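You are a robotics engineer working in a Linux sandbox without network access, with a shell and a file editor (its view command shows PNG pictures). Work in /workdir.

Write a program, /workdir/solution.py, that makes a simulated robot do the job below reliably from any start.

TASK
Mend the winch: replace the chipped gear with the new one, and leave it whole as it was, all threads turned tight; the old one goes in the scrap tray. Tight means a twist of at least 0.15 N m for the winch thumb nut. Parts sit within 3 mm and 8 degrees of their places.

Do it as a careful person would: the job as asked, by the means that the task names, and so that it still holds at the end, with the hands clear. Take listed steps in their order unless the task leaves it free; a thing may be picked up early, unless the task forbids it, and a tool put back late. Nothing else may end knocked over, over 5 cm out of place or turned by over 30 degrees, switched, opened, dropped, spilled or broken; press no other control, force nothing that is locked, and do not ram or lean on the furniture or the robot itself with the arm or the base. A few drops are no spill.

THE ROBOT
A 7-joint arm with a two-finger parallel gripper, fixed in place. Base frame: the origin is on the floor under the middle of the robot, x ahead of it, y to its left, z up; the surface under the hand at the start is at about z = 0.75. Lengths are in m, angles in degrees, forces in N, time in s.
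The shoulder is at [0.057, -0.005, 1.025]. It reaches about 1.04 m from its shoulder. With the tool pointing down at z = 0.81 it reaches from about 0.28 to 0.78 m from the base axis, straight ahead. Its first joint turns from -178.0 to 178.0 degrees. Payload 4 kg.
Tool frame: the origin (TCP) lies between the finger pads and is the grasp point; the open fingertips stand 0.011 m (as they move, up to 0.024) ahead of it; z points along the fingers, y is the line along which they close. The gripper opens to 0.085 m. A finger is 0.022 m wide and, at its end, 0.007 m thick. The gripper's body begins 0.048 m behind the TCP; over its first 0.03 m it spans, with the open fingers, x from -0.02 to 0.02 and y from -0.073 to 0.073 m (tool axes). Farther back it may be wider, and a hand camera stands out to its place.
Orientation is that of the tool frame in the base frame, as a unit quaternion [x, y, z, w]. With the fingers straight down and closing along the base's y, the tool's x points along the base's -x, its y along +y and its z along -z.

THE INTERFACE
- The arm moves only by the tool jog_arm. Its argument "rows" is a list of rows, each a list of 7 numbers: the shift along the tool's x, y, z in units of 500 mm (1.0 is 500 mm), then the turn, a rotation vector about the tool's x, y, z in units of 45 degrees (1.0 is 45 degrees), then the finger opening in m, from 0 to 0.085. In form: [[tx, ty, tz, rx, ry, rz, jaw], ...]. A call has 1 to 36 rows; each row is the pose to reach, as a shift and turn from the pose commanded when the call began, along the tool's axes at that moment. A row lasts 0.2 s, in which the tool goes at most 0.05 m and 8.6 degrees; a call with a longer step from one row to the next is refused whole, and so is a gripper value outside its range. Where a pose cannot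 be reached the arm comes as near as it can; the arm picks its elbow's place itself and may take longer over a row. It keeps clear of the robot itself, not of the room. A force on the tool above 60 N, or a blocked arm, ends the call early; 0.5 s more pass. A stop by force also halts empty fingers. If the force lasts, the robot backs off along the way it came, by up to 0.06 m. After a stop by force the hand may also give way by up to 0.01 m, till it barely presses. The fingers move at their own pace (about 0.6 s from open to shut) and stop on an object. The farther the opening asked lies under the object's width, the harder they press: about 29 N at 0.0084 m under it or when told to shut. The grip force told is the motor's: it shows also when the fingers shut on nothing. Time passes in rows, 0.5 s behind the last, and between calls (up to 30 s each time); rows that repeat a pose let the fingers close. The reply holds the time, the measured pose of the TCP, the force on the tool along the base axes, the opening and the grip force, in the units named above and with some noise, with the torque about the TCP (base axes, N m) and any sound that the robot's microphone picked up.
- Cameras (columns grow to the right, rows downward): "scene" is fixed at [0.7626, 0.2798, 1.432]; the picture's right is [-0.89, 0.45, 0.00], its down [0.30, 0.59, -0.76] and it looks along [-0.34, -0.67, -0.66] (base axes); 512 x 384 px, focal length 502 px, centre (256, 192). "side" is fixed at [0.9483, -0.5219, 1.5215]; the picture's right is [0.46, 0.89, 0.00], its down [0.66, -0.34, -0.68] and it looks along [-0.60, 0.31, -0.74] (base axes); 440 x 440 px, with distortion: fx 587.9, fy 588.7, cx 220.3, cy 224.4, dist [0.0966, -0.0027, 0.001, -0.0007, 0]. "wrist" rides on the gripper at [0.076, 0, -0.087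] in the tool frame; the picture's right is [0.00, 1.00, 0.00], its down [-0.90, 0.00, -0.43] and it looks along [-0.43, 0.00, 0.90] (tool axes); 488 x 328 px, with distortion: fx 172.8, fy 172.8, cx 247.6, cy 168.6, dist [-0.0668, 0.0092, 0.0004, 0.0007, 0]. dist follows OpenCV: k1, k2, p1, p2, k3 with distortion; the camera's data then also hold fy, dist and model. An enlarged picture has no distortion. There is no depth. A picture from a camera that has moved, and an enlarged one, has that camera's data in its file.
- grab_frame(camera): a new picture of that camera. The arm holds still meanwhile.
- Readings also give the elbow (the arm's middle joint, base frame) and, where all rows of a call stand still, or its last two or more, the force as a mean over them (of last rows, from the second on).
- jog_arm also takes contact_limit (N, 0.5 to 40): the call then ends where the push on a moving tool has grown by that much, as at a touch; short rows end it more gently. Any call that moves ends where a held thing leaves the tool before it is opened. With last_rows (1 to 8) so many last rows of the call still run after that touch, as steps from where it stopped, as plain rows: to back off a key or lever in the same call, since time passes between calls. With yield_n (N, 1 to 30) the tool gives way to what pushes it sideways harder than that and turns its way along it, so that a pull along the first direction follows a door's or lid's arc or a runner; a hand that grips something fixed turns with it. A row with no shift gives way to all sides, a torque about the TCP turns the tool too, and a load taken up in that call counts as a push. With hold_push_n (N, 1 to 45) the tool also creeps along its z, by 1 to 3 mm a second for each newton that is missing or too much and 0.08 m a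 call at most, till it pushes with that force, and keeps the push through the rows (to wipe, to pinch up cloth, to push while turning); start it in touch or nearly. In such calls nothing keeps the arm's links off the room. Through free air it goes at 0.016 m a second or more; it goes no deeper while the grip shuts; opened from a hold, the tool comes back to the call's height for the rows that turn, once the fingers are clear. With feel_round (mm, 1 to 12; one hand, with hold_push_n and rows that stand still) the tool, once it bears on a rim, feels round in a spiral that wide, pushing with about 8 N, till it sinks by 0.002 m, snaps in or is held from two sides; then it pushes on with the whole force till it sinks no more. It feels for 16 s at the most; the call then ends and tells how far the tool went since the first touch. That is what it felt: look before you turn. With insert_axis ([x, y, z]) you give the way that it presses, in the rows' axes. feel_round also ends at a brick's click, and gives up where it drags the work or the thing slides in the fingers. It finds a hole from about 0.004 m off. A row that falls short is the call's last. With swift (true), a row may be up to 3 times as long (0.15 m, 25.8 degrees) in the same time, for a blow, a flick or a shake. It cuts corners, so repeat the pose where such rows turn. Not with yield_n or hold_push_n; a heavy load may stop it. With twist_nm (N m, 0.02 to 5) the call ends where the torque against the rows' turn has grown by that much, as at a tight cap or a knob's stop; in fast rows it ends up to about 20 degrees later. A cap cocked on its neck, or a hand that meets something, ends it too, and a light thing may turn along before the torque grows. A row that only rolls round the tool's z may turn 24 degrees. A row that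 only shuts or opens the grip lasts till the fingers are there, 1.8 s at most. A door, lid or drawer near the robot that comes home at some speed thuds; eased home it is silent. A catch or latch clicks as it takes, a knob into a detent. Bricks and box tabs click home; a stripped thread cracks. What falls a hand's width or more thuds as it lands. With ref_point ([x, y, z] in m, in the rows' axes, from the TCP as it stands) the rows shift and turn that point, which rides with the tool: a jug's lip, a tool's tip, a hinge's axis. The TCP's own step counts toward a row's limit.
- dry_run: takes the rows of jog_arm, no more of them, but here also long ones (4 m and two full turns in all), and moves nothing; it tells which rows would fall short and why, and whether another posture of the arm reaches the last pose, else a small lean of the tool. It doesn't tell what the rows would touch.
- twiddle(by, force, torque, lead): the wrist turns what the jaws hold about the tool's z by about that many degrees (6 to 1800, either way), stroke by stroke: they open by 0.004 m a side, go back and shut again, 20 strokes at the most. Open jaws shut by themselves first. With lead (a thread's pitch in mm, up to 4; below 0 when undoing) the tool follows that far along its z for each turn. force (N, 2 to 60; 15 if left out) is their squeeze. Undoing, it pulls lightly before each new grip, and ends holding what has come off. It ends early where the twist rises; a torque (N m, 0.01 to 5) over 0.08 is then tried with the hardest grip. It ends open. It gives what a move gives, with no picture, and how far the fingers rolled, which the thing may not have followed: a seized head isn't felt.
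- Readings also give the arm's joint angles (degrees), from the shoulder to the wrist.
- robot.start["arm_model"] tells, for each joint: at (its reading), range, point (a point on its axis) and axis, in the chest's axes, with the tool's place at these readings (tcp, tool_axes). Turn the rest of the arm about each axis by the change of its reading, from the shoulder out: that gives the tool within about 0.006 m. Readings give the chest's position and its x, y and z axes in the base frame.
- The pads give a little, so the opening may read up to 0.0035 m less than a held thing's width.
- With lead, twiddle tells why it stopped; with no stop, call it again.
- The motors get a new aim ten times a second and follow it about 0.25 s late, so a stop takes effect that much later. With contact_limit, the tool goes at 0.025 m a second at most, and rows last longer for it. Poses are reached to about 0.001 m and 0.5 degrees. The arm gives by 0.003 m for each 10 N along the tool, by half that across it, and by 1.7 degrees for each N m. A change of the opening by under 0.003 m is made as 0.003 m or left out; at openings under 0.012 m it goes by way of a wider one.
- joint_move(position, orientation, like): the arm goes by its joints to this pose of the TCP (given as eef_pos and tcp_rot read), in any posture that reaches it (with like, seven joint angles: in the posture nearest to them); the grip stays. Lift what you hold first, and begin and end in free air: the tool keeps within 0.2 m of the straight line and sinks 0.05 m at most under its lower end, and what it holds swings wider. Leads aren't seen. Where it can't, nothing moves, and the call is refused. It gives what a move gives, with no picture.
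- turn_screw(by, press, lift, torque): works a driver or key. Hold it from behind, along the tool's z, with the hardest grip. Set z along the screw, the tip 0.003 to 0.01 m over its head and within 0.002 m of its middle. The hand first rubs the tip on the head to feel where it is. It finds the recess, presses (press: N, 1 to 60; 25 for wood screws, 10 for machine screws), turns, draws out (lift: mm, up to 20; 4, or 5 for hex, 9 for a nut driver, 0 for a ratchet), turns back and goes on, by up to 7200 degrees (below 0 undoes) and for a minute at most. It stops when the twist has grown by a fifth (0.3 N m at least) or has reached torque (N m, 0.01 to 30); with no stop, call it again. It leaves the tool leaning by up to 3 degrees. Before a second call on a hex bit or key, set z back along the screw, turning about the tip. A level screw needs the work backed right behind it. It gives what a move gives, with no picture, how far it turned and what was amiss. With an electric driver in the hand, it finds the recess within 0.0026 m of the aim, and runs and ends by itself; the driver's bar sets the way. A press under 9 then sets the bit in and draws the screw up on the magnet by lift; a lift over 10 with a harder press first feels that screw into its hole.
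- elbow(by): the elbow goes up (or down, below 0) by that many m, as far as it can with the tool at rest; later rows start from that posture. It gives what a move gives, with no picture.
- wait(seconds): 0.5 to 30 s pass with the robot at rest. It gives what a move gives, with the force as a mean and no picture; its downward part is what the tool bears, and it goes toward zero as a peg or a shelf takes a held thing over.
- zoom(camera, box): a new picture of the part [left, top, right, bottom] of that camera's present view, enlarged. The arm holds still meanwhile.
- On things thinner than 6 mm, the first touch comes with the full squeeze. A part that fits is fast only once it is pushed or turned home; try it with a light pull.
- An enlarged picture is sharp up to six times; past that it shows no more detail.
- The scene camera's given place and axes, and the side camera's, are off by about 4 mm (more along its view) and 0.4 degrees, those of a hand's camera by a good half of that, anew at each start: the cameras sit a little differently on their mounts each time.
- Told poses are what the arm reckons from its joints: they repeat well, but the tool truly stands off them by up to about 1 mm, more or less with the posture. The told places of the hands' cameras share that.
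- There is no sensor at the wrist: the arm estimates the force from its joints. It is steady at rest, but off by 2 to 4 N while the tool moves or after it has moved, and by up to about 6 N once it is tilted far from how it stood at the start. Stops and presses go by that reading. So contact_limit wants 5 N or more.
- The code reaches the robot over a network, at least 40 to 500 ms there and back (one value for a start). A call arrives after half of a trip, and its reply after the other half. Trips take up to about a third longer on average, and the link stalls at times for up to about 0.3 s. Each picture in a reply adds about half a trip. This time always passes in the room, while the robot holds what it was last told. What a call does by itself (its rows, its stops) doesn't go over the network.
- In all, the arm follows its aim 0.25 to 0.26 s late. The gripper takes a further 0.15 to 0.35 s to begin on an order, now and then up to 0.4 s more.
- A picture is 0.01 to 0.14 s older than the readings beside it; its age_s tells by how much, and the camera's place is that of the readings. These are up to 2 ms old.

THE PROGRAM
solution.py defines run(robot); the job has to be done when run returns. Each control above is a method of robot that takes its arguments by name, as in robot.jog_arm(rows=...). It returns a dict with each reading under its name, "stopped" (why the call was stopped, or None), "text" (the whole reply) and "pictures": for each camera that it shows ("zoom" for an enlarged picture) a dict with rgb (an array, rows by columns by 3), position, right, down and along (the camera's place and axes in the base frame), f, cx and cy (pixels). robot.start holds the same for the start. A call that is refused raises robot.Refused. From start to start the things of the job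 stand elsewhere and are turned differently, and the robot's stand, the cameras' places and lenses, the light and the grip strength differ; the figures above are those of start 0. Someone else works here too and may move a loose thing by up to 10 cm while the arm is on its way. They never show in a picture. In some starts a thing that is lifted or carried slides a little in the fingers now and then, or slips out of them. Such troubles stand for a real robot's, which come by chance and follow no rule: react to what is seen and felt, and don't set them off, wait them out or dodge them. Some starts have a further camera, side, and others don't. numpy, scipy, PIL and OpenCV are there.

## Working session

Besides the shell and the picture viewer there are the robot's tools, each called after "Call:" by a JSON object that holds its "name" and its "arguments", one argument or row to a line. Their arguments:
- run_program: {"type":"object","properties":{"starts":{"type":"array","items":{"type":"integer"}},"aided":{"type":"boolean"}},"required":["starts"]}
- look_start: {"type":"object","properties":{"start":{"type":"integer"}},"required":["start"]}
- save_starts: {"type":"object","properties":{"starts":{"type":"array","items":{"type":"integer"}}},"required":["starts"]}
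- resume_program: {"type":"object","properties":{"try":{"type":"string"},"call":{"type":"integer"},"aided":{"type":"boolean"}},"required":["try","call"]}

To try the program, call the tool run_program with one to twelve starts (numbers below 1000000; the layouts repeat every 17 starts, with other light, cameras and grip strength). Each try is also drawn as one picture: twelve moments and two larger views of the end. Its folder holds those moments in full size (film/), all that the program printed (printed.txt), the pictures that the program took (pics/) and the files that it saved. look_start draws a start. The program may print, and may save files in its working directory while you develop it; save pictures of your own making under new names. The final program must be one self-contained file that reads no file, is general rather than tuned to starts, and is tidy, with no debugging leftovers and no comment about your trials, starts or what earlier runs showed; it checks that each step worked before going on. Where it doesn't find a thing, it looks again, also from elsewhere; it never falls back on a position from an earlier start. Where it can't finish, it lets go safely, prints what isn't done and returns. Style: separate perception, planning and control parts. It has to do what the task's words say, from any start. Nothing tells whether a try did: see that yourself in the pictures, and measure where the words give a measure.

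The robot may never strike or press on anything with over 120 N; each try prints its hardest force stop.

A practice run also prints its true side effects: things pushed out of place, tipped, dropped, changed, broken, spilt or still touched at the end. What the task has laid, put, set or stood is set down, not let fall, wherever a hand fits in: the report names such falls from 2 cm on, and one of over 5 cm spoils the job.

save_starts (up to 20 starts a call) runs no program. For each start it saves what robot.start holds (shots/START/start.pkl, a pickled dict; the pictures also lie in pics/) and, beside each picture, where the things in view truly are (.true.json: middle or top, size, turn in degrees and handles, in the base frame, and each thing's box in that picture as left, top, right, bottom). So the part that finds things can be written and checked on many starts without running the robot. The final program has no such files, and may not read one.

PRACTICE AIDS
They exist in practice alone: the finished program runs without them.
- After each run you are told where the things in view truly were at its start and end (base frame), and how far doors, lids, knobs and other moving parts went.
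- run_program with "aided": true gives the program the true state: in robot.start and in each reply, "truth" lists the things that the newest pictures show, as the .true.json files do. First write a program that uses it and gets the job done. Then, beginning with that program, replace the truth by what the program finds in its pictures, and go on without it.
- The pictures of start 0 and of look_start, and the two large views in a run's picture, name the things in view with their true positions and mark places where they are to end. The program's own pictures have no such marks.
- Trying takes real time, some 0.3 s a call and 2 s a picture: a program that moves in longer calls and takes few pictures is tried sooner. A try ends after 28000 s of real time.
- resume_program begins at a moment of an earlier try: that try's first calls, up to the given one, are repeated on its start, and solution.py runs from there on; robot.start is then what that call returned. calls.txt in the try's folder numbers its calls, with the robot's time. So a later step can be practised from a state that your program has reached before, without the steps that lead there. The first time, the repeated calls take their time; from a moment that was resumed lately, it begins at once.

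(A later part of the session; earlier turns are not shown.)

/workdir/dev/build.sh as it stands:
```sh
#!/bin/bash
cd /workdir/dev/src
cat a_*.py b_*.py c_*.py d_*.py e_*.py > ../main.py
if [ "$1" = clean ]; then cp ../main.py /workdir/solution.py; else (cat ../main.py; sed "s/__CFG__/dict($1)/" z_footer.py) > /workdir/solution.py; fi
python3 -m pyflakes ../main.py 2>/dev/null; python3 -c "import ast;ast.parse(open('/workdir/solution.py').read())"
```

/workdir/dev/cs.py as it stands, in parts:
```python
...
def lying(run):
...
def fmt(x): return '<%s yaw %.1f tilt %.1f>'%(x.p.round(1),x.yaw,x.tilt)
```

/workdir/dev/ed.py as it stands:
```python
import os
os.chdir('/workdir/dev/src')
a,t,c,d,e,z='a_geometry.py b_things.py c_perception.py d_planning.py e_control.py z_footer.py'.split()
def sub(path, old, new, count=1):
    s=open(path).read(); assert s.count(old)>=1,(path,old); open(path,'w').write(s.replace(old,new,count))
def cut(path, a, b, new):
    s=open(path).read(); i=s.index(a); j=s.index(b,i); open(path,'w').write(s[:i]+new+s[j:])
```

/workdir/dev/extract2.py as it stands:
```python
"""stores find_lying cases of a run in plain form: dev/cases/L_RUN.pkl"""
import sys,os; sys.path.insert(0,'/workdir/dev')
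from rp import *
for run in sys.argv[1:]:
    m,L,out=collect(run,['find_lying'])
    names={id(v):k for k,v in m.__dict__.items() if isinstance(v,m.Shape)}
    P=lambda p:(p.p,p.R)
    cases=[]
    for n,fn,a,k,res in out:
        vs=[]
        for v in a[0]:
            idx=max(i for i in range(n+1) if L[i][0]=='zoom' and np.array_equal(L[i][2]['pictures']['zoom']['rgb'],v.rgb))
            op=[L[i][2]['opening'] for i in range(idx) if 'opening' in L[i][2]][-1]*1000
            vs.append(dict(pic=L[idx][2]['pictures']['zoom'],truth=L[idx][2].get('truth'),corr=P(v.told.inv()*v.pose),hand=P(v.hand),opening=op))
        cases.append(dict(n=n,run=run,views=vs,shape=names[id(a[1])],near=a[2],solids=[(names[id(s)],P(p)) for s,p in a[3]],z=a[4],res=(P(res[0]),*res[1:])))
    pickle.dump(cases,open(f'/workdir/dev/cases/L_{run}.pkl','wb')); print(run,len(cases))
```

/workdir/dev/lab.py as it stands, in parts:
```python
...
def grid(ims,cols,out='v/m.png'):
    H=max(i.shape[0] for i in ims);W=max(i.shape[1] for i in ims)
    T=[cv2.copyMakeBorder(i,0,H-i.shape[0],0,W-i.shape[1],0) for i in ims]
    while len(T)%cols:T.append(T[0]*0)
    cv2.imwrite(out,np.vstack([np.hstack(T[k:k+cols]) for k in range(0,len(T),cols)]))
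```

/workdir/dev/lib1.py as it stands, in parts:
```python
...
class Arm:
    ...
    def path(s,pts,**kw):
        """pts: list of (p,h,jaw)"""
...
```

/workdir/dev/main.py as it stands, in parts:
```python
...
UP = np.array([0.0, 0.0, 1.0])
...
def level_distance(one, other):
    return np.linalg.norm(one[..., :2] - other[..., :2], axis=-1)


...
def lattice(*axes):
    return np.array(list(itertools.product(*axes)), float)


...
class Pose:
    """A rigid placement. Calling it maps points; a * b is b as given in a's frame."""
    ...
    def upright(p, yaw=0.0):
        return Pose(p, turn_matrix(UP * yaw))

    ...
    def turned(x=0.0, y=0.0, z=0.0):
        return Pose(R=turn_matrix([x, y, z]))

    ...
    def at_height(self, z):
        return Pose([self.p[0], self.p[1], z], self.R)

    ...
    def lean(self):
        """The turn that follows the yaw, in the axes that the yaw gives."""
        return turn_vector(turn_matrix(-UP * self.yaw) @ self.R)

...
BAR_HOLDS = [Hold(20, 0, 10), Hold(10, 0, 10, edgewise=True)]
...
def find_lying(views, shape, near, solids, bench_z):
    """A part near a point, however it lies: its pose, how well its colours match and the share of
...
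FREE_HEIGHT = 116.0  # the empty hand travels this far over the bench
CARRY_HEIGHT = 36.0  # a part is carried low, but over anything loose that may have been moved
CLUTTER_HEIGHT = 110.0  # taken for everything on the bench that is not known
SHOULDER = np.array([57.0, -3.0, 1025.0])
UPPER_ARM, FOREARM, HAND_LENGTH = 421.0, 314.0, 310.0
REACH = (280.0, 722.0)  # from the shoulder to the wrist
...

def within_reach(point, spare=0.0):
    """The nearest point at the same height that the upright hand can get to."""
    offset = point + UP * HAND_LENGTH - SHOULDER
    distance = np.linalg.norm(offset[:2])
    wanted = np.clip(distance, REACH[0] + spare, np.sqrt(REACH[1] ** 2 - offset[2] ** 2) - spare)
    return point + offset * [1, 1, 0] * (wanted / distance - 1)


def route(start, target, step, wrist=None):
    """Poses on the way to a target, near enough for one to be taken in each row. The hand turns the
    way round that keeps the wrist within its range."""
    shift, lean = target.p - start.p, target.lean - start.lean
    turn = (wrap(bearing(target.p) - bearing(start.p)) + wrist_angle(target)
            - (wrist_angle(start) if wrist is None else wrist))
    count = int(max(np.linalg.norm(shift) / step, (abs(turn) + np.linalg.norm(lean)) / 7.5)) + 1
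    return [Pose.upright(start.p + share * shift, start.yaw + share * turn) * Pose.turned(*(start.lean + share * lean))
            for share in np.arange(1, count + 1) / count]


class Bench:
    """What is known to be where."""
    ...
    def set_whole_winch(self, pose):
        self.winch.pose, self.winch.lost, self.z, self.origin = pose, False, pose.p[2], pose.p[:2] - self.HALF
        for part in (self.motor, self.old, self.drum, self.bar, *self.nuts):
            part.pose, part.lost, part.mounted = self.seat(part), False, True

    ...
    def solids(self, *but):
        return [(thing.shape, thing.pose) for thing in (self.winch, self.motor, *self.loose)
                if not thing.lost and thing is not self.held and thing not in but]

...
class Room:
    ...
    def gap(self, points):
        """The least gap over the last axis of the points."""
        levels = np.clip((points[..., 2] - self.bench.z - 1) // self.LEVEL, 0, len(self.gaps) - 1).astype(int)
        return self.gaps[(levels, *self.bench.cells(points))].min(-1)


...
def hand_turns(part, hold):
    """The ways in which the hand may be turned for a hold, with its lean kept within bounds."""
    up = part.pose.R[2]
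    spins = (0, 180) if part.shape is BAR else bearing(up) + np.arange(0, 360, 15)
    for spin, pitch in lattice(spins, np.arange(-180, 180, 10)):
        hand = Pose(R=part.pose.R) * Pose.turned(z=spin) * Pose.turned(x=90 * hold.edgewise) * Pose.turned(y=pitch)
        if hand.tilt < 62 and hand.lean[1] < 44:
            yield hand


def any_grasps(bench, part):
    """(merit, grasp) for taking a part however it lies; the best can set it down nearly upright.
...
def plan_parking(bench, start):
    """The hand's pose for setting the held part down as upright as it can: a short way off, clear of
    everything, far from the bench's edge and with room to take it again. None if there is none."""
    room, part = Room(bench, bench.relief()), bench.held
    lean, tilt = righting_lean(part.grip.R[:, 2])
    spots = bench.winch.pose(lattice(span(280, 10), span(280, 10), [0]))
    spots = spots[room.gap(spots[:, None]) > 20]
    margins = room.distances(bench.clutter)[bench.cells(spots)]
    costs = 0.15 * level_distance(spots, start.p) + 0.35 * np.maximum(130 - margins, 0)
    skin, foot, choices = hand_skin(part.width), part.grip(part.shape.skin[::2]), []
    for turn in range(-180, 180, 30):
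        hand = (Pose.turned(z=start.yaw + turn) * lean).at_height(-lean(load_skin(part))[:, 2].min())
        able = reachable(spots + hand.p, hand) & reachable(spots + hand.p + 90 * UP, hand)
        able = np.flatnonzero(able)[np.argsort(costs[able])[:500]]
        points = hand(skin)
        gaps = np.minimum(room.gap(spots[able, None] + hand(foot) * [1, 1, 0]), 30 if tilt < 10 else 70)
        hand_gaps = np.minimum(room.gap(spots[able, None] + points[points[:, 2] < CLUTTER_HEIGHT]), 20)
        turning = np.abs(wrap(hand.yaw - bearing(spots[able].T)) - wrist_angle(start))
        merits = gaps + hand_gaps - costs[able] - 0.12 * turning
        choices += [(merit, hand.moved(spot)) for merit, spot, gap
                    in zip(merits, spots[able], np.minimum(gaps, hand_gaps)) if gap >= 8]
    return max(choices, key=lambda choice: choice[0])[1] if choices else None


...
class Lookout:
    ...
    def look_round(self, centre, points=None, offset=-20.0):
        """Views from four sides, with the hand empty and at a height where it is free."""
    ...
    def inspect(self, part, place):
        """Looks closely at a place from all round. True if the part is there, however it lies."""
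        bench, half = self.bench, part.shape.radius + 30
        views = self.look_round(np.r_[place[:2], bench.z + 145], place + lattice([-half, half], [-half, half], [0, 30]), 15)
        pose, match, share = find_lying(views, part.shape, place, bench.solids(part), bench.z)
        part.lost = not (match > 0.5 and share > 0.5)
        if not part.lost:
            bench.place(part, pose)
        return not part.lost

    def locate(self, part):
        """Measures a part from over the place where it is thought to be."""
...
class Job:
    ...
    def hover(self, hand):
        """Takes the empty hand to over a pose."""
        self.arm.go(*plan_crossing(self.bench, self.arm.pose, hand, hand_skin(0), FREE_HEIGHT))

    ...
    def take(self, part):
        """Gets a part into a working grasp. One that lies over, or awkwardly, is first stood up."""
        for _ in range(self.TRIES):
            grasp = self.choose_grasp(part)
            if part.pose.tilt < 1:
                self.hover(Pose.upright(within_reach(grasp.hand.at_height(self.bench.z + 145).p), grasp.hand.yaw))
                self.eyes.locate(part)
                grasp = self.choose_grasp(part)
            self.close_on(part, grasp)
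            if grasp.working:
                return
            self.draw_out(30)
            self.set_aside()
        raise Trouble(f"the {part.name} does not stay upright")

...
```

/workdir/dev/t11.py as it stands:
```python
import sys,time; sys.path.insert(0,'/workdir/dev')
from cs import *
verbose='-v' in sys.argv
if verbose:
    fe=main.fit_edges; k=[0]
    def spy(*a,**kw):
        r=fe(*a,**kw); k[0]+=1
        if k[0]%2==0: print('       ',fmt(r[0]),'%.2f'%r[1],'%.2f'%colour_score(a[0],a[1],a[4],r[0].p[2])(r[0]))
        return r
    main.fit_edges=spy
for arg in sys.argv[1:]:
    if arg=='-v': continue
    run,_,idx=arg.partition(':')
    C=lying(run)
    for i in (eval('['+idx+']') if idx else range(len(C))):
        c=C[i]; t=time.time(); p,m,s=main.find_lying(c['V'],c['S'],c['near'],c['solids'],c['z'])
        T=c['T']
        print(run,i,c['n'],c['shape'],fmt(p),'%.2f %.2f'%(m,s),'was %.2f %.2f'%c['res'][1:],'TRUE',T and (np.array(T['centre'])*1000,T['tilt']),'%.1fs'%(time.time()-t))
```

```bash
cd /workdir && grep -v "pinpoint\|press" runs/022_start15/full.txt | sed 's/  */ /g' | cut -c1-220 | sed -n '22,75p'; (python3 dev/extract2.py 022_start13 > /tmp/a.txt 2>&1 &) ; (python3 dev/extract2.py 022_start15 > /tmp/b.txt 2>&1 &)
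```

```text
 146/394s plan_parking -> <[ 241.7 -565.1 791.7] yaw -0.6 lean [0. 0.]> (0.2s)
Done: take off the drum gear
 152/405s plan_grasp chipped gear -> Grasp(<[ 253.1 -645.2 829.8] yaw -0.4 lean [0. 0.]> 12 True) (0.0s)
 154/407s plan_grasp chipped gear -> Grasp(<[ 252.6 -645. 829.8] yaw -0.4 lean [0. 0.]> 12 True) (0.0s)
 165/424s find_tray -> 0.95 <[ 31.8 -658. 749.5] yaw 26.0 lean [0. 0.]> (0.0s)
Done: put the chipped gear in the scrap tray
 170/433s plan_grasp new gear -> Grasp(<[ 272.1 -511.5 795.6] yaw -168.8 lean [-0. 40.]> 12 False) (0.6s)
 177/452s plan_parking -> <[ -18.2 -553.3 776. ] yaw 161.4 lean [ -0. -60.]> (0.3s)
 191/484s find_lying GEAR near [ -58. -540. 774.] TRUE [ -42. -543. 764.] t132 y-87.0 [ 32. -659. 768.] t0 y161.0 -> <[ -52.9 -540.9 773.4] yaw -20.0 lean [-16.9 131.3]> 0.89 0.88 (9.9s)
Done: topple new gear
 191/484s plan_grasp new gear -> Grasp(<[ -41.5 -543.4 781.2] yaw -12.7 lean [-0. 42.3]> 51 False) (0.9s)
 199/512s plan_parking -> <[ -38.2 -543.1 772.2] yaw -13.0 lean [ -0. -60.]> (0.3s)
 212/542s find_lying GEAR near [ -27. -545. 763.] TRUE [ -22. -546. 764.] t0 y-127.0 [ 32. -659. 768.] t0 y161.0 -> <[ -21.9 -545.8 750.5] yaw -127.3 lean [0. 0.2]> 0.81 0.83 (10.3s)
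 212/542s plan_grasp new gear -> Grasp(<[ -21.9 -545.8 793.8] yaw -30.4 lean [0. 0.]> 12 True) (0.1s)
 215/559s plan_grasp new gear -> Grasp(<[ -22.1 -545.5 793.8] yaw -30.4 lean [0. 0.]> 12 True) (0.1s)
 222/571s plan_parking -> <[ -18.3 -563.3 793.7] yaw -30.4 lean [0. 0.]> (0.3s)
Done: right new gear
 228/582s plan_grasp drum gear -> Grasp(<[ 249.2 -564.1 793.3] yaw 7.7 lean [-0. 40.]> 24 False) (1.8s)
 236/601s plan_parking -> <[ 242. -525.1 779.4] yaw 7.6 lean [ -0. -60.]> (0.3s)
 249/630s find_lying DRUM near [ 273. -522. 771.] TRUE [ 271. -523. 769.] t141 y22.0 -> <[ 280.1 -522.7 779.7] yaw -88.6 lean [140.8 2.6]> 0.91 0.80 (8.9s)
Done: topple drum gear
 249/630s plan_grasp drum gear -> Grasp(<[ 263.7 -523.4 779.5] yaw -177.5 lean [ 0. 40.8]> 55 False) (0.9s)
 256/656s plan_parking -> <[ 252. -525.2 776.2] yaw -177.4 lean [ 0. -60.]> (0.3s)
 269/684s find_lying DRUM near [ 241. -526. 765.] TRUE [ 248. -526. 764.] t0 y168.0 -> <[ 247.4 -526.6 750. ] yaw -46.9 lean [ 0.3 -0.2]> 0.88 0.83 (9.4s)
 269/684s plan_grasp drum gear -> Grasp(<[ 247.4 -526.6 791.4] yaw -0.4 lean [0. 0.]> 24 True) (0.1s)
 271/697s plan_grasp drum gear -> Grasp(<[ 247.1 -526.4 791.4] yaw -0.4 lean [0. 0.]> 24 True) (0.1s)
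 277/708s plan_parking -> <[ 251.8 -545.2 790.9] yaw -0.2 lean [0. 0.]> (0.2s)
Done: right drum gear
 283/718s plan_grasp bridge bar -> Grasp(<[ 121.1 -579.3 777.3] yaw -90.1 lean [ 0. 20.]> 20 False) (0.2s)
 290/736s plan_parking -> <[ 210.3 -754.9 838.9] yaw -90.4 lean [ -0. -60.]> (0.2s)
 304/768s find_lying BAR near [ 210. -778. 834.] TRUE [ 174. -830. 761.] t176 y78.0 -> <[ 188.6 -835.8 816.1] yaw 67.2 lean [-29.3 -2.8]> 0.34 0.27 (3.5s)
Trouble while trying to topple bridge bar: the bridge bar is not where it was
 320/798s find_lying BAR near [ 183. -777. 762.] TRUE [ 174. -830. 761.] t176 y78.0 -> <[ 172. -829.9 756. ] yaw -102.2 lean [ 2. -3.8]> 0.72 0.89 (4.0s)
 320/798s plan_grasp bridge bar -> Grasp(<[ 167.4 -847.6 776.2] yaw -103.2 lean [ 2.4 -53.8]> 20 False) (0.2s)
 329/824s plan_parking -> <[ 200. -794.8 813.6] yaw 47.1 lean [ 0. 42.]> (0.2s)
 343/857s find_lying BAR near [ 192. -806. 833.] TRUE [ 188. -807. 834.] t90 y48.0 -> <[ 184.2 -785.7 870.3] yaw -89.6 lean [-62.3 21.7]> 0.23 0.16 (4.0s)
Trouble while trying to topple bridge bar: the bridge bar is not where it was
 359/888s find_lying BAR near [ 203. -845. 762.] TRUE [ 188. -807. 834.] t90 y48.0 -> <[ 169. -825.2 893.4] yaw 68.6 lean [-28.7 14.5]> 0.34 0.14 (3.3s)
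 367/904s find_lying BAR near [ 181. -894. 762.] TRUE [ 188. -807. 834.] t90 y48.0 -> <[ 211.2 -819.8 869.3] yaw 145.3 lean [-0.1 -0.2]> 0.35 0.30 (2.7s)
 375/920s find_lying BAR near [ 321. -850. 762.] TRUE [ 188. -807. 834.] t90 y48.0 -> <[ 240.8 -751.4 857.9] yaw 75.7 lean [ -6.6 -10.6]> 0.24 0.18 (4.1s)
 391/951s find_lying BAR near [ 165. -786. 762.] TRUE [ 188. -807. 834.] t90 y48.0 -> <[ 169. -752.4 849.1] yaw 54.0 lean [86.9 1.4]> 0.10 0.15 (3.8s)
 399/969s find_lying BAR near [ 102. -857. 762.] TRUE [ 188. -807. 834.] t90 y48.0 -> <[ 151.8 -802.5 845.1] yaw 154.6 lean [ 1.3 13.8]> 0.21 0.18 (3.6s)
 415/1000s find_lying BAR near [ 237. -583. 762.] TRUE [ 188. -807. 834.] t90 y48.0 -> <[ 237.1 -579.3 742.8] yaw 0.1 lean [7.1 0.5]> 0.14 0.43 (4.2s)
 423/1018s find_lying BAR near [ 5. -596. 762.] TRUE [ 188. -807. 834.] t90 y48.0 -> <[ 13.9 -590.2 753.8] yaw 56.4 lean [-89. 0.3]> 0.10 0.17 (4.1s)
 431/1036s find_lying BAR near [ 214. -578. 762.] TRUE [ 188. -807. 834.] t90 y48.0 -> <[ 252.5 -578. 746.2] yaw 179.7 lean [-21.3 -0.5]> 0.19 0.54 (4.1s)
 447/1067s find_lying BAR near [ 153. -894. 762.] TRUE [ 188. -807. 834.] t90 y48.0 -> <[ 188.8 -824.7 881.4] yaw -34.7 lean [-87.8 -0.8]> 0.39 0.25 (2.5s)
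 455/1082s find_lying BAR near [ 139. -651. 762.] TRUE [ 188. -807. 834.] t90 y48.0 -> <[ 156.6 -638.9 886.3] yaw -125.3 lean [89.6 1. ]> 0.15 0.17 (3.6s)
Trouble while trying to topple bridge bar: the bridge bar is nowhere to be seen
 479/1126s find_lying BAR near [ 182. -894. 762.] TRUE [ 188. -807. 834.] t90 y48.0 -> <[ 238.4 -860.3 858.1] yaw 138.0 lean [83.4 -1.3]> 0.44 0.38 (2.6s)
 487/1143s find_lying BAR near [ 319. -855. 762.] TRUE [ 188. -807. 834.] t90 y48.0 -> <[ 272.2 -710.6 851.9] yaw 63.4 lean [-87.9 18.4]> 0.14 0.19 (3.8s)
 495/1160s find_lying BAR near [ 222. -577. 762.] TRUE [ 188. -807. 834.] t90 y48.0 -> <[ 254. -578.7 743.4] yaw -0.7 lean [12. -0.5]> 0.15 0.49 (4.0s)
 511/1192s find_lying BAR near [ 165. -891. 762.] TRUE [ 188. -807. 834.] t90 y48.0 -> <[ 164.9 -851.8 851.6] yaw 68.2 lean [-27.1 -1.4]> 0.24 0.17 (2.7s)
 519/1207s find_lying BAR near [ 151. -808. 762.] TRUE [ 188. -807. 834.] t90 y48.0 -> <[ 169. -773.2 888.7] yaw 132.0 lean [30. -5.4]> 0.26 0.19 (3.2s)
 527/1223s find_lying BAR near [ 104. -709. 762.] TRUE [ 188. -807. 834.] t90 y48.0 -> <[ 111. -689.9 871.1] yaw -37.9 lean [-28. -10.5]> 0.12 0.23 (3.4s)
```

```bash
cd /workdir && python3 - <<'E'
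exec(open('/workdir/dev/ed.py').read())
cut(d,'def within_reach(','def route(','''def within_reach(points, spare=0.0):
    """The nearest points at the same heights that the upright hand can get to."""
    offsets = points + UP * HAND_LENGTH - SHOULDER
    distances = np.linalg.norm(offsets[..., :2], axis=-1, keepdims=True)
    wanted = np.clip(distances, REACH[0] + spare, np.sqrt(REACH[1] ** 2 - offsets[..., 2:] ** 2) - spare)
    return points + offsets * [1, 1, 0] * (wanted / distances - 1)


''')
sub(d,'''    spots = spots[room.gap(spots[:, None]) > 20]
''','''    in_reach = level_distance(spots, within_reach(spots + UP * LOOK_HEIGHT, 5 if lean.tilt < 8 else 35)) < 1
    spots = spots[in_reach & (room.gap(spots[:, None]) > 20)]
''')
sub(d,'''CARRY_HEIGHT = 36.0''','''LOOK_HEIGHT = 145.0  # of the TCP, for a close look at the bench
CARRY_HEIGHT = 36.0''')
cut(e,'''        bench, half = self.bench, part.shape.radius + 30''','''        part.lost = not (match''','''        bench, half = self.bench, part.shape.radius + 30
        for _ in range(2):
            space = place + lattice([-half, half], [-half, half], [0, 30])
            views = self.look_round(np.r_[place[:2], bench.z + LOOK_HEIGHT], space, 15)
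            pose, match, share = find_lying(views, part.shape, place, bench.solids(part), bench.z)
            aim, place = place, pose(part.shape.middle)
            if match < 0.4 or level_distance(aim, place) < 25:
                break
''')
sub(e,'''                self.hover(Pose.upright(within_reach(grasp.hand.at_height(self.bench.z + 145).p), grasp.hand.yaw))
''','''                over = grasp.hand.at_height(self.bench.z + LOOK_HEIGHT)
                self.hover(Pose.upright(within_reach(over.p), over.yaw))
''')
E
dev/build.sh "drop=0.5,rows=(0,22),seed=1"; cat /tmp/a.txt /tmp/b.txt
```

```text
(no output)
```

Call:
{"name": "run_program", "arguments": {
  "starts": [16,17,18],
  "aided": true
}}

```text
start 16: the program ran to its end; ended at 756 s after 338 calls; force stops 0; side effects: none; picture: runs/023_start16/film.png
truly, at the start (base frame, m): new gear middle [0.228, -0.516, 0.764], turned -146.0 degrees; drum gear middle [0.268, -0.645, 0.8], turned 180.0 degrees; bridge bar middle [0.292, -0.645, 0.821], turned 180.0 degrees; winch thumb nut middle [0.364, -0.645, 0.833], turned 180.0 degrees; winch thumb nut middle [0.22, -0.645, 0.833], turned 180.0 degrees; chipped gear middle [0.304, -0.645, 0.8], turned 180.0 degrees; scrap tray top [0.111, -0.622, 0.754], turned 118.0 degrees; scrap tray middle [0.111, -0.622, 0.762], turned 118.0 degrees
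truly, at the end (base frame, m): new gear middle [0.304, -0.645, 0.8], turned 151.0 degrees; drum gear middle [0.183, -0.565, 0.764], turned 180.0 degrees; bridge bar middle [0.421, -0.586, 0.755], turned -88.0 degrees; winch thumb nut middle [0.362, -0.565, 0.757], turned 62.0 degrees; winch thumb nut middle [0.293, -0.565, 0.757], turned 64.0 degrees; chipped gear middle [0.113, -0.614, 0.768], turned -160.0 degrees; scrap tray top [0.111, -0.622, 0.754], turned 118.0 degrees; dynamo crank middle [0.386, -0.757, 0.818], turned to 0.0 degrees (shut 0.0, open 360.0); hand dynamo middle [0.42, -0.76, 0.773], turned 175.0 degrees; scrap tray middle [0.111, -0.622, 0.762], turned 118.0 degrees; propeller middle [0.271, -0.889, 0.81], turned -172.0 degrees; fan switch middle [0.177, -0.913, 0.776], turned to -14.0 degrees (shut -14.0, open 14.0); battery fan model middle [0.235, -0.935, 0.786], turned -172.0 degrees; double-a battery middle [0.23, -0.948, 0.768], turned -82.0 degrees; double-a battery middle [0.215, -0.954, 0.768], turned 98.0 degrees; red motor lead middle [-0.01, -0.801, 0.751]
truly, parts that move: dynamo crank turns from 0 (shut) to 360 (open) degrees: 0 at the start, 0 to 0 on the way, 0 at the end; fan switch turns from -14 (shut) to 14 (open) degrees: -14 at the start, -14 to -14 on the way, -14 at the end; lamp head turns from 0 (shut) to 60 (open) degrees: -0 at the start, -0 to -0 on the way, -0 at the end; fan second spring slides from 0 (shut) to 9 (open) mm: 8.4 at the start, 8.4 to 8.4 on the way, 8.4 at the end
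   ! injected drop at [69.85 79.72 23.5 ]
   ! injected drop at [130.05  59.42  60.5 ]
Trouble while trying to take off the bridge bar: the part has slipped out of the fingers
   ! injected drop at [-177.95   30.52   80.  ]
Trouble while trying to put the chipped gear in the scrap tray: the part has slipped out of the fingers
   ! injected drop at [ 13.05  -0.48 104.6 ]
Trouble while trying to fit the new gear: the part has slipped out of the fingers
Trouble while trying to fit the new gear: the fingers cannot get at the new gear
Trouble while trying to fit the new gear: the fingers cannot get at the new gear
Trouble while trying to fit the new gear: the fingers cannot get at the new gear
Trouble while trying to fit the new gear: the fingers cannot get at the new gear
Trouble while trying to fit the new gear: the fingers cannot get at the new gear
Not done: fit the new gear; fit the drum gear; fit the bridge bar; screw the first thumb nut on tight; screw the second thumb nut on tight; check that

start 17: the program ran to its end; ended at 838 s after 345 calls; force stops 0; side effects: none; picture: runs/023_start17/film.png
truly, at the start (base frame, m): new gear middle [0.656, -0.175, 0.764], turned -7.0 degrees; drum gear middle [0.575, -0.337, 0.8], turned -135.0 degrees; bridge bar middle [0.592, -0.32, 0.821], turned -135.0 degrees; winch thumb nut middle [0.643, -0.269, 0.833], turned -135.0 degrees; winch thumb nut middle [0.541, -0.371, 0.833], turned -135.0 degrees; chipped gear middle [0.6, -0.312, 0.8], turned -135.0 degrees; scrap tray top [0.442, -0.472, 0.754], turned 56.0 degrees; scrap tray middle [0.442, -0.472, 0.762], turned 56.0 degrees; dynamo crank middle [0.738, -0.332, 0.818], turned to 0.0 degrees (shut 0.0, open 360.0); hand dynamo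 middle [0.764, -0.311, 0.773], turned -140.0 degrees; propeller middle [0.75, -0.508, 0.81], turned -127.0 degrees
truly, at the end (base frame, m): new gear middle [0.601, -0.312, 0.8], turned -15.0 degrees; drum gear middle [0.575, -0.337, 0.8], turned -140.0 degrees; bridge bar middle [0.592, -0.321, 0.821], turned -135.0 degrees; winch thumb nut middle [0.643, -0.269, 0.833], turned 68.0 degrees; winch thumb nut middle [0.541, -0.371, 0.833], turned 63.0 degrees; chipped gear middle [0.443, -0.476, 0.768], turned -154.0 degrees; scrap tray top [0.442, -0.473, 0.754], turned 56.0 degrees; dynamo crank middle [0.738, -0.332, 0.818], turned to 0.0 degrees (shut 0.0, open 360.0); hand dynamo middle [0.764, -0.311, 0.773], turned -140.0 degrees; propeller middle [0.75, -0.508, 0.81], turned -127.0 degrees; scrap tray middle [0.442, -0.473, 0.762], turned 56.0 degrees; fan switch middle [0.7, -0.591, 0.776], turned to -14.0 degrees (shut -14.0, open 14.0); propeller middle [0.883, -0.471, 0.812], turned -177.0 degrees; battery fan model middle [0.757, -0.566, 0.786], turned -127.0 degrees; double-a battery middle [0.763, -0.578, 0.768], turned -37.0 degrees; double-a battery middle [0.756, -0.592, 0.768], turned 143.0 degrees
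truly, parts that move: dynamo crank turns from 0 (shut) to 360 (open) degrees: 0 at the start, 0 to 0 on the way, 0 at the end; fan switch turns from -14 (shut) to 14 (open) degrees: -14 at the start, -14 to -14 on the way, -14 at the end; fan second spring slides from 0 (shut) to 9 (open) mm: 8.4 at the start, 8.4 to 8.4 on the way, 8.4 at the end
   ! injected drop at [-14.17  98.88  84.6 ]
Trouble while trying to take off the first thumb nut: the part has slipped out of the fingers
The winch is mended.

start 18: the program ran to its end; ended at 1284 s after 639 calls; force stops 0; side effects: none; picture: runs/023_start18/film.png
truly, at the start (base frame, m): new gear middle [0.4, -0.546, 0.764], turned 118.0 degrees; drum gear middle [0.268, -0.645, 0.8], turned 180.0 degrees; bridge bar middle [0.292, -0.645, 0.821], turned 180.0 degrees; winch thumb nut middle [0.364, -0.645, 0.833], turned 180.0 degrees; winch thumb nut middle [0.22, -0.645, 0.833], turned 180.0 degrees; chipped gear middle [0.304, -0.645, 0.8], turned 180.0 degrees; scrap tray top [0.076, -0.648, 0.754], turned -6.0 degrees
truly, at the end (base frame, m): new gear middle [0.304, -0.645, 0.8], turned 135.0 degrees; drum gear middle [0.268, -0.645, 0.8], turned -176.0 degrees; bridge bar middle [0.177, -0.578, 0.76], turned 80.0 degrees; winch thumb nut middle [0.321, -0.566, 0.757], turned 65.0 degrees; winch thumb nut middle [0.221, -0.567, 0.757], turned 65.0 degrees; chipped gear middle [0.075, -0.649, 0.768], turned 161.0 degrees; scrap tray top [0.076, -0.646, 0.754], turned -5.0 degrees; scrap tray middle [0.076, -0.646, 0.762], turned -5.0 degrees; dynamo crank middle [0.386, -0.757, 0.818], turned to 0.0 degrees (shut 0.0, open 360.0); hand dynamo middle [0.42, -0.76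, 0.773], turned 175.0 degrees; black motor lead middle [-0.015, -0.801, 0.751]; propeller middle [0.271, -0.889, 0.81], turned -172.0 degrees; large pulley middle [-0.045, -0.815, 0.751], turned 167.0 degrees; fan switch middle [0.177, -0.913, 0.776], turned to -14.0 degrees (shut -14.0, open 14.0); drive belt middle [-0.044, -0.82, 0.751]; round motor middle [-0.017, -0.846, 0.756], turned 180.0 degrees
truly, parts that move: dynamo crank turns from 0 (shut) to 360 (open) degrees: 0 at the start, 0 to 0 on the way, 0 at the end; fan switch turns from -14 (shut) to 14 (open) degrees: -14 at the start, -14 to -14 on the way, -14 at the end; fan second spring slides from 0 (shut) to 9 (open) mm: 8.4 at the start, 8.4 to 8.4 on the way, 8.4 at the end; round motor shaft turns from 0 (shut) to 360 (open) degrees: -0 at the start, -0 to -0 on the way, -0 at the end; flat-sided motor shaft turns from 0 (shut) to 360 (open) degrees: -0 at the start, -0 to -0 on the way, -0 at the end; lamp head turns from 0 (shut) to 60 (open) degrees: -0 at the start, -0 to -0 on the way, -0 at the end
   ! injected drop at [-129.91   79.83   48.  ]
Trouble while trying to take off the bridge bar: the part has slipped out of the fingers
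   ! injected drop at [-216.91   -3.67  142.  ]
Trouble while trying to put the chipped gear in the scrap tray: the part has slipped out of the fingers
Trouble while trying to put the chipped gear in the scrap tray: the chipped gear is nowhere to be seen
Trouble while trying to put the chipped gear in the scrap tray: the chipped gear is nowhere to be seen
Trouble while trying to put the chipped gear in the scrap tray: the chipped gear is nowhere to be seen
   ! call 489 jog_arm stopped in row 4: the held thing left the tool; the commanded pose is now the measured one None
Trouble while trying to fit the new gear: the part has slipped out of the fingers
   ! injected drop at [-90.11  53.73 122.6 ]
Trouble while trying to fit the bridge bar: the part has slipped out of the fingers
Trouble while trying to fit the bridge bar: the fingers cannot get at the bridge bar
Trouble while trying to fit the bridge bar: the fingers cannot get at the bridge bar
Trouble while trying to fit the bridge bar: the fingers cannot get at the bridge bar
Trouble while trying to fit the bridge bar: the fingers cannot get at the bridge bar
Trouble while trying to fit the bridge bar: the fingers cannot get at the bridge bar
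Not done: fit the bridge bar; screw the first thumb nut on tight; screw the second thumb nut on tight; check that the chipped gear is still in the tra
```

```bash
cd /workdir && grep -v "pinpoint\|press" runs/023_start16/full.txt | sed 's/  */ /g' | cut -c1-220 | sed -n '16,62p'; echo; echo ======; grep -v "pinpoint\|press" runs/023_start18/full.txt | sed 's/  */ /g' | cut -c1-220 | sed -n '30,110p'
```

```text
Done: take off the second thumb nut
 120/346s plan_grasp bridge bar -> Grasp(<[ 292.2 -645.3 841.4] yaw -0.0 lean [0. 0.]> 20 True) (0.0s)
 122/349s plan_grasp bridge bar -> Grasp(<[ 292.1 -645.4 841.4] yaw -0.0 lean [0. 0.]> 20 True) (0.0s)
 132/361s plan_parking -> <[ 422.2 -585.3 775.1] yaw 90.2 lean [0. 0.]> (0.2s)
 ! injected drop at [130.05 59.42 60.5 ]
Trouble while trying to take off the bridge bar: the part has slipped out of the fingers
 152/396s find_lying BAR near [ 420. -587. 762.] TRUE [ 421. -586. 755.] t0 y-88.0 -> <[ 422.1 -586.5 750.1] yaw 92.2 lean [-0.7 -0. ]> 0.74 0.99 (4.1s)
Done: take off the bridge bar
 152/396s plan_grasp drum gear -> Grasp(<[ 268.2 -645.3 827.6] yaw -0.0 lean [0. 0.]> 24 True) (0.0s)
 154/403s plan_grasp drum gear -> Grasp(<[ 267.7 -645.4 827.6] yaw -0.0 lean [0. 0.]> 24 True) (0.0s)
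 163/416s plan_parking -> <[ 182.2 -565.2 792.1] yaw 0.2 lean [0. 0.]> (0.2s)
Done: take off the drum gear
 169/426s plan_grasp chipped gear -> Grasp(<[ 304.2 -645.3 830. ] yaw -0.0 lean [0. 0.]> 12 True) (0.0s)
 171/428s plan_grasp chipped gear -> Grasp(<[ 303.8 -645.1 830. ] yaw -0.0 lean [0. 0.]> 12 True) (0.0s)
 180/442s find_tray -> 0.83 <[ 113.9 -613.9 749.7] yaw 28.0 lean [0. 0.]> (0.0s)
 ! injected drop at [-177.95 30.52 80. ]
Trouble while trying to put the chipped gear in the scrap tray: the part has slipped out of the fingers
 200/475s find_lying GEAR near [ 117. -614. 762.] TRUE [ 228. -516. 764.] t0 y-146.0 [ 115. -613. 768.] t0 y165.0 -> <[ 115.1 -613.5 754.5] yaw 165.5 lean [-0. 0.1]> 0.67 0.83 (10.1s)
 200/475s plan_grasp chipped gear -> Grasp(<[ 115. -613.5 799.1] yaw 2.1 lean [-0. -0.1]> 12 False) (0.8s)
 202/489s plan_grasp chipped gear -> Grasp(<[ 114.8 -613.6 799.1] yaw 1.7 lean [-0. -0.1]> 12 False) (0.9s)
 212/504s plan_parking -> <[ 52.2 -525.1 794.6] yaw 31.6 lean [0. 0.]> (0.2s)
 218/514s plan_grasp chipped gear -> Grasp(<[ 51.6 -526.5 794. ] yaw -45.0 lean [0. 0.]> 12 True) (0.1s)
 220/518s plan_grasp chipped gear -> Grasp(<[ 51.9 -526.2 794. ] yaw -45.0 lean [0. 0.]> 12 True) (0.1s)
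 228/530s find_tray -> 0.97 <[ 110.9 -620.9 749.7] yaw 118.0 lean [0. 0.]> (0.0s)
Done: put the chipped gear in the scrap tray
 235/541s plan_grasp new gear -> Grasp(<[ 228. -516.7 794. ] yaw -45.0 lean [0. 0.]> 12 True) (0.1s)
 237/544s plan_grasp new gear -> Grasp(<[ 227.7 -516.4 794. ] yaw 45.0 lean [0. 0.]> 12 True) (0.1s)
 243/555s measure_grip GEAR <[ -0.3 -0. -44.2] yaw -11.4 lean [0. 0.]> -> <[ -1.5 -0. -43.8] yaw -11.4 lean [-0.3 0.3]> 0.93 (1.5s)
 ! injected drop at [ 13.05 -0.48 104.6 ]
Trouble while trying to fit the new gear: the part has slipped out of the fingers
 264/593s find_lying GEAR near [ 308. -648. 762.] TRUE [ 304. -645. 800.] t0 y151.0 [ 113. -614. 768.] t0 y-160.0 -> <[ 304.3 -645.4 793. ] yaw -137.5 lean [177.5 28.8]> 0.85 0.84 (8.0s)
 266/604s plan_grasp new gear -> None (1.1s)
Trouble while trying to fit the new gear: the fingers cannot get at the new gear
 282/631s find_lying GEAR near [ 308. -648. 762.] TRUE [ 304. -645. 800.] t0 y151.0 [ 113. -614. 768.] t0 y-160.0 -> <[ 304.2 -645.3 793.1] yaw 74.5 lean [-178.6 21.3]> 0.85 0.89 (7.9s)
 284/642s plan_grasp new gear -> None (1.1s)
Trouble while trying to fit the new gear: the fingers cannot get at the new gear
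 300/668s find_lying GEAR near [ 308. -648. 762.] TRUE [ 304. -645. 800.] t0 y151.0 [ 113. -614. 768.] t0 y-160.0 -> <[ 304.2 -645.4 793.1] yaw -38.6 lean [ 137.3 -116.2]> 0.85 0.91 (7.5s)
 302/679s plan_grasp new gear -> None (1.2s)
Trouble while trying to fit the new gear: the fingers cannot get at the new gear
 318/706s find_lying GEAR near [ 308. -648. 762.] TRUE [ 304. -645. 800.] t0 y151.0 [ 113. -614. 768.] t0 y-160.0 -> <[ 304.2 -645.3 793.5] yaw 89.2 lean [ 71.3 -165.2]> 0.83 0.90 (8.6s)
 320/717s plan_grasp new gear -> None (1.2s)
Trouble while trying to fit the new gear: the fingers cannot get at the new gear
 336/744s find_lying GEAR near [ 308. -648. 762.] TRUE [ 304. -645. 800.] t0 y151.0 [ 113. -614. 768.] t0 y-160.0 -> <[ 304.2 -645.5 793.2] yaw 121.0 lean [155.7 -90.2]> 0.84 0.90 (8.5s)
 338/756s plan_grasp new gear -> None (1.2s)
Trouble while trying to fit the new gear: the fingers cannot get at the new gear
Not done: fit the new gear; fit the drum gear; fit the bridge bar; screw the first thumb nut on tight; screw the second thumb nut on tight; check that the chipped gear is still in the tray

======
Trouble while trying to put the chipped gear in the scrap tray: the part has slipped out of the fingers
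 198/460s find_lying GEAR near [ 88. -650. 762.] TRUE [ 400. -546. 764.] t0 y118.0 [ 89. -646. 778.] t24 y161.0 -> <[ 94.7 -645.9 756.1] yaw 31.9 lean [-1.1 1.7]> 0.74 0.45 (9.5s)
 206/481s find_lying GEAR near [ -17. -879. 762.] TRUE [ 400. -546. 764.] t0 y118.0 [ 89. -646. 778.] t24 y161.0 -> <[ -29. -879.8 778.4] yaw 87.2 lean [ 15.1 130.4]> 0.23 0.29 (8.4s)
 222/517s find_lying GEAR near [ 2. -880. 762.] TRUE [ 400. -546. 764.] t0 y118.0 [ 89. -646. 778.] t24 y161.0 -> <[ -16.5 -882.1 770.4] yaw 129.7 lean [126.7 -33.3]> 0.19 0.34 (7.5s)
 238/547s find_lying GEAR near [ -57. -888. 762.] TRUE [ 400. -546. 764.] t0 y118.0 [ 89. -646. 778.] t24 y161.0 -> <[ -35.7 -876.5 784.1] yaw -111.9 lean [ 57.7 -118.2]> 0.24 0.28 (7.4s)
Trouble while trying to put the chipped gear in the scrap tray: the chipped gear is nowhere to be seen
 270/601s find_lying GEAR near [ 88. -650. 762.] TRUE [ 400. -546. 764.] t0 y118.0 [ 89. -646. 778.] t24 y161.0 -> <[ 94.1 -648.8 761.5] yaw 69.7 lean [-13.1 5.7]> 0.75 0.47 (9.7s)
 278/622s find_lying GEAR near [ -18. -879. 762.] TRUE [ 400. -546. 764.] t0 y118.0 [ 89. -646. 778.] t24 y161.0 -> <[ -25.7 -881.3 777.4] yaw 168.7 lean [129.8 10.6]> 0.23 0.31 (7.9s)
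 294/655s find_lying GEAR near [ -3. -880. 762.] TRUE [ 400. -546. 764.] t0 y118.0 [ 89. -646. 778.] t24 y161.0 -> <[ -18.2 -885.7 773.2] yaw 123.0 lean [136.7 17.4]> 0.19 0.32 (8.2s)
 310/688s find_lying GEAR near [ -57. -889. 762.] TRUE [ 400. -546. 764.] t0 y118.0 [ 89. -646. 778.] t24 y161.0 -> <[ -36.7 -876.8 784.1] yaw -134.3 lean [107.9 -90.9]> 0.23 0.27 (7.8s)
Trouble while trying to put the chipped gear in the scrap tray: the chipped gear is nowhere to be seen
 342/744s find_lying GEAR near [ 88. -650. 762.] TRUE [ 400. -546. 764.] t0 y118.0 [ 89. -646. 778.] t24 y161.0 -> <[ 93.8 -648.7 761.4] yaw -19.9 lean [ -7.6 -11.6]> 0.75 0.45 (9.1s)
 350/764s find_lying GEAR near [ -24. -880. 762.] TRUE [ 400. -546. 764.] t0 y118.0 [ 89. -646. 778.] t24 y161.0 -> <[ -45.6 -873.2 770. ] yaw 113.4 lean [-11. -36.8]> 0.21 0.36 (8.4s)
 366/798s find_lying GEAR near [ -2. -875. 762.] TRUE [ 400. -546. 764.] t0 y118.0 [ 89. -646. 778.] t24 y161.0 -> <[ -30.3 -877.7 780.2] yaw -109.2 lean [ 15.1 -137.8]> 0.24 0.31 (7.8s)
 382/829s find_lying GEAR near [ -57. -889. 762.] TRUE [ 400. -546. 764.] t0 y118.0 [ 89. -646. 778.] t24 y161.0 -> <[ -37.6 -870.1 793.5] yaw 178.0 lean [124.1 42.7]> 0.21 0.31 (6.7s)
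Trouble while trying to put the chipped gear in the scrap tray: the chipped gear is nowhere to be seen
 414/884s find_lying GEAR near [ 88. -650. 762.] TRUE [ 400. -546. 764.] t0 y118.0 [ 89. -646. 778.] t24 y161.0 -> <[ 91.4 -647.2 770.7] yaw 6.2 lean [ 32.5 151.9]> 0.56 0.70 (6.8s)
 414/884s plan_grasp chipped gear -> Grasp(<[ 95.8 -647.6 778.9] yaw -5.9 lean [-0. 15.3]> 51 False) (0.6s)
 421/910s plan_parking -> <[ 70.7 -525.9 781.6] yaw 24.2 lean [ 0. -60.]> (0.1s)
 434/935s find_lying GEAR near [ 80. -522. 777.] TRUE [ 400. -546. 764.] t0 y118.0 [ 65. -531. 764.] t132 y49.0 -> <[ 74.2 -526.7 773.8] yaw 12.0 lean [ 34.1 -127.1]> 0.88 0.72 (6.6s)
 434/935s plan_grasp chipped gear -> Grasp(<[ 63.9 -531.9 781.8] yaw -153.0 lean [ 0. 41.6]> 51 False) (0.6s)
 442/960s plan_parking -> <[ 100.7 -525.9 772.4] yaw 177.5 lean [ -0. -60.]> (0.1s)
 456/988s find_lying GEAR near [ 90. -525. 766.] TRUE [ 400. -546. 764.] t0 y118.0 [ 85. -525. 764.] t0 y163.0 -> <[ 84. -525.7 750.4] yaw -16.6 lean [ 0.1 -0.1]> 0.76 0.82 (7.0s)
 456/988s plan_grasp chipped gear -> Grasp(<[ 84. -525.7 794.1] yaw -14.9 lean [0. 0.]> 12 True) (0.0s)
 458/998s plan_grasp chipped gear -> Grasp(<[ 83.7 -525.6 794.1] yaw -14.9 lean [0. 0.]> 12 True) (0.0s)
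 468/1011s find_tray -> 0.97 <[ 74.3 -646. 749.8] yaw 176.0 lean [0. 0.]> (0.0s)
Done: put the chipped gear in the scrap tray
 475/1021s plan_grasp new gear -> Grasp(<[ 398.9 -546.4 794.1] yaw 15.1 lean [0. 0.]> 12 True) (0.0s)
 477/1023s plan_grasp new gear -> Grasp(<[ 398.8 -546.5 794.1] yaw 15.1 lean [0. 0.]> 12 True) (0.0s)
 488/1035s measure_grip GEAR <[ -0.4 -0. -44. ] yaw 102.9 lean [0. 0.]> -> <[ -0. 0.1 -44.4] yaw 102.9 lean [-0. 0.2]> 0.93 (1.0s)
 ! call 489 jog_arm stopped in row 4: the held thing left the tool; the commanded pose is now the measured one None
Trouble while trying to fit the new gear: the part has slipped out of the fingers
 507/1064s find_lying GEAR near [ 396. -550. 762.] TRUE [ 400. -548. 764.] t0 y125.0 [ 75. -649. 768.] t0 y161.0 -> <[ 399.1 -548. 750.5] yaw -54.6 lean [ 0.1 -0.2]> 0.90 0.84 (7.2s)
 509/1074s plan_grasp new gear -> Grasp(<[ 399.1 -548. 794.1] yaw -14.9 lean [0. 0.]> 12 True) (0.0s)
 511/1076s plan_grasp new gear -> Grasp(<[ 399. -547.7 794.1] yaw -14.9 lean [0. 0.]> 12 True) (0.0s)
 521/1087s measure_grip GEAR <[ -0.6 -0. -44.6] yaw -39.6 lean [0. 0.]> -> <[ -0.3 0.1 -44.9] yaw -39.6 lean [-0.1 -0.1]> 0.92 (1.1s)
Done: fit the new gear
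 528/1102s plan_grasp drum gear -> Grasp(<[ 270.3 -566.6 791.7] yaw 0.1 lean [0. 0.]> 24 True) (0.0s)
 530/1103s plan_grasp drum gear -> Grasp(<[ 270.1 -566.5 791.7] yaw 0.1 lean [0. 0.]> 24 True) (0.0s)
 536/1112s measure_grip DRUM <[ 0.1 0. -41.6] yaw -6.7 lean [0. 0.]> -> <[ 1.2 0. -41.9] yaw -6.7 lean [-0.2 0. ]> 0.84 (0.9s)
Done: fit the drum gear
 543/1125s plan_grasp bridge bar -> Grasp(<[ 161. -566.7 775.5] yaw -90.3 lean [0. 0.]> 20 True) (0.0s)
 545/1128s plan_grasp bridge bar -> Grasp(<[ 161. -567.4 775.5] yaw -90.3 lean [0. 0.]> 20 True) (0.0s)
 555/1140s measure_grip BAR <[ -0.4 0. -25.5] yaw 0.1 lean [0. 0.]> -> <[ -1.1 0.1 -25.2] yaw 0.2 lean [-0. -0.]> 0.97 (0.4s)
 ! injected drop at [-90.11 53.73 122.6 ]
Trouble while trying to fit the bridge bar: the part has slipped out of the fingers
 575/1175s find_lying BAR near [ 171. -584. 762.] TRUE [ 177. -578. 760.] t90 y80.0 -> <[ 181.3 -579.7 760.1] yaw -100.1 lean [89.3 -0. ]> 0.64 0.79 (3.0s)
 575/1175s plan_grasp bridge bar -> None (0.1s)
Trouble while trying to fit the bridge bar: the fingers cannot get at the bridge bar
 591/1203s find_lying BAR near [ 171. -584. 762.] TRUE [ 177. -578. 760.] t90 y80.0 -> <[ 181.1 -579.8 759.9] yaw -100.1 lean [89.2 -0.1]> 0.62 0.79 (3.0s)
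 591/1203s plan_grasp bridge bar -> None (0.1s)
Trouble while trying to fit the bridge bar: the fingers cannot get at the bridge bar
 607/1231s find_lying BAR near [ 171. -584. 762.] TRUE [ 177. -578. 760.] t90 y80.0 -> <[ 181.1 -579.8 759.9] yaw -99.9 lean [89.4 -0.2]> 0.63 0.79 (3.0s)
 607/1231s plan_grasp bridge bar -> None (0.1s)
Trouble while trying to fit the bridge bar: the fingers cannot get at the bridge bar
 623/1258s find_lying BAR near [ 171. -584. 762.] TRUE [ 177. -578. 760.] t90 y80.0 -> <[ 181.3 -579.9 760.4] yaw -100.1 lean [89.5 0. ]> 0.63 0.80 (2.9s)
 623/1258s plan_grasp bridge bar -> None (0.1s)
Trouble while trying to fit the bridge bar: the fingers cannot get at the bridge bar
 639/1284s find_lying BAR near [ 171. -584. 762.] TRUE [ 177. -578. 760.] t90 y80.0 -> <[ 181. -579.9 759.8] yaw 80.0 lean [-89.4 0.1]> 0.64 0.77 (3.0s)
 639/1284s plan_grasp bridge bar -> None (0.1s)
Trouble while trying to fit the bridge bar: the fingers cannot get at the bridge bar
Not done: fit the bridge bar; screw the first thumb nut on tight; screw the second thumb nut on tight; check that the chipped gear is still in the tray
```

```bash
cd /workdir && (python3 dev/extract2.py 023_start16 > /tmp/a.txt 2>&1 &) ; cat > /tmp/x.py <<'E'
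import sys; sys.path.insert(0,'/workdir/dev')
from cs import *
b=Bench(); b.set_whole_winch(Pose.upright([292,-645,750],0))
b.tray.pose=Pose.upright([75,-646,750],-5); b.tray.lost=False
for n,p in zip(b.nuts,([321,-566,750],[221,-567,750])): b.place(n,Pose.upright(p))
b.place(b.bar,Pose.upright([181.3,-579.7,760.1],-100.1)*Pose.turned(x=89.3))
for h in BAR_HOLDS: print(h.width,[fmt(x) for x in hand_turns(b.bar,h)])
for m,g in sorted(any_grasps(b,b.bar),key=lambda x:-x[0])[:5]: print(m,fmt(g.hand),g.width)
E
python3 /tmp/x.py; python3 dev/extract2.py 023_start18
```

```text
20 []
10 ['<[0. 0. 0.] yaw 79.9 tilt 0.7>', '<[0. 0. 0.] yaw 80.0 tilt 10.0>', '<[0. 0. 0.] yaw 80.0 tilt 20.0>', '<[0. 0. 0.] yaw 80.1 tilt 30.0>', '<[0. 0. 0.] yaw 80.2 tilt 40.0>', '<[0. 0. 0.] yaw 79.5 tilt 60.0>', '<[0. 0. 0.] yaw 79.6 tilt 50.0>', '<[0. 0. 0.] yaw 79.6 tilt 40.0>', '<[0. 0. 0.] yaw 79.7 tilt 30.0>', '<[0. 0. 0.] yaw 79.8 tilt 20.0>', '<[0. 0. 0.] yaw 79.8 tilt 10.0>', '<[0. 0. 0.] yaw 79.5 tilt 60.0>', '<[0. 0. 0.] yaw 79.6 tilt 50.0>', '<[0. 0. 0.] yaw 79.6 tilt 40.0>', '<[0. 0. 0.] yaw 79.7 tilt 30.0>', '<[0. 0. 0.] yaw 79.8 tilt 20.0>', '<[0. 0. 0.] yaw 79.8 tilt 10.0>', '<[0. 0. 0.] yaw 79.9 tilt 0.7>', '<[0. 0. 0.] yaw 80.0 tilt 10.0>', '<[0. 0. 0.] yaw 80.0 tilt 20.0>', '<[0. 0. 0.] yaw 80.1 tilt 30.0>', '<[0. 0. 0.] yaw 80.2 tilt 40.0>']
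023_start18 22
```

```bash
cd /workdir && python3 - <<'E'
exec(open('/workdir/dev/ed.py').read())
sub(d,'Pose.turned(z=spin) * Pose.turned(x=90 * hold.edgewise) * Pose.turned(y=pitch)','Pose.turned(x=90 * hold.edgewise) * Pose.turned(z=spin) * Pose.turned(y=pitch)')
E
dev/build.sh; python3 /tmp/x.py | tail -5; python3 dev/t11.py -v 023_start16:-1 023_start18:2,3,7,15; cat > /tmp/y.py <<'E'
import sys; sys.path.insert(0,'/workdir/dev')
from cs import *
ims=[]
for run,i in (('023_start16',-1),('023_start18',2)):
    c=lying(run)[i]; print(c['n'])
    ims+=[cv2.resize(v.rgb[60:260,130:360,::-1],None,fx=2,fy=2) for v in c['V']]
grid(ims,4)
E
python3 /tmp/y.py
```

```text
17.68499999999997 <[ 176.6 -578.9  777.5] yaw -100.1 tilt 0.7> 10
15.285296872735634 <[ 176.8 -577.8  777.5] yaw -100.0 tilt 10.0> 10
14.68499999999997 <[ 179.2 -564.1  777.5] yaw -100.1 tilt 0.7> 10
14.68499999999997 <[ 174.  -593.6  777.5] yaw -100.1 tilt 0.7> 10
12.285296872735634 <[ 179.  -565.1  777.5] yaw -100.2 tilt 10.0> 10Traceback (most recent call last):
  File "/workdir/dev/t11.py", line 14, in <module>
    C=lying(run)
  File "/workdir/dev/cs.py", line 14, in lying
    for c in pickle.load(open(f'/workdir/dev/cases/L_{run}.pkl','rb')):
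                         ~~~~^^^^^^^^^^^^^^^^^^^^^^^^^^^^^^^^^^^^^^^^
FileNotFoundError: [Errno 2] No such file or directory: '/workdir/dev/cases/L_023_start16.pkl'
Traceback (most recent call last):
  File "/tmp/y.py", line 5, in <module>
    c=lying(run)[i]; print(c['n'])
      ~~~~~^^^^^
  File "/workdir/dev/cs.py", line 14, in lying
    for c in pickle.load(open(f'/workdir/dev/cases/L_{run}.pkl','rb')):
                         ~~~~^^^^^^^^^^^^^^^^^^^^^^^^^^^^^^^^^^^^^^^^
FileNotFoundError: [Errno 2] No such file or directory: '/workdir/dev/cases/L_023_start16.pkl'
```

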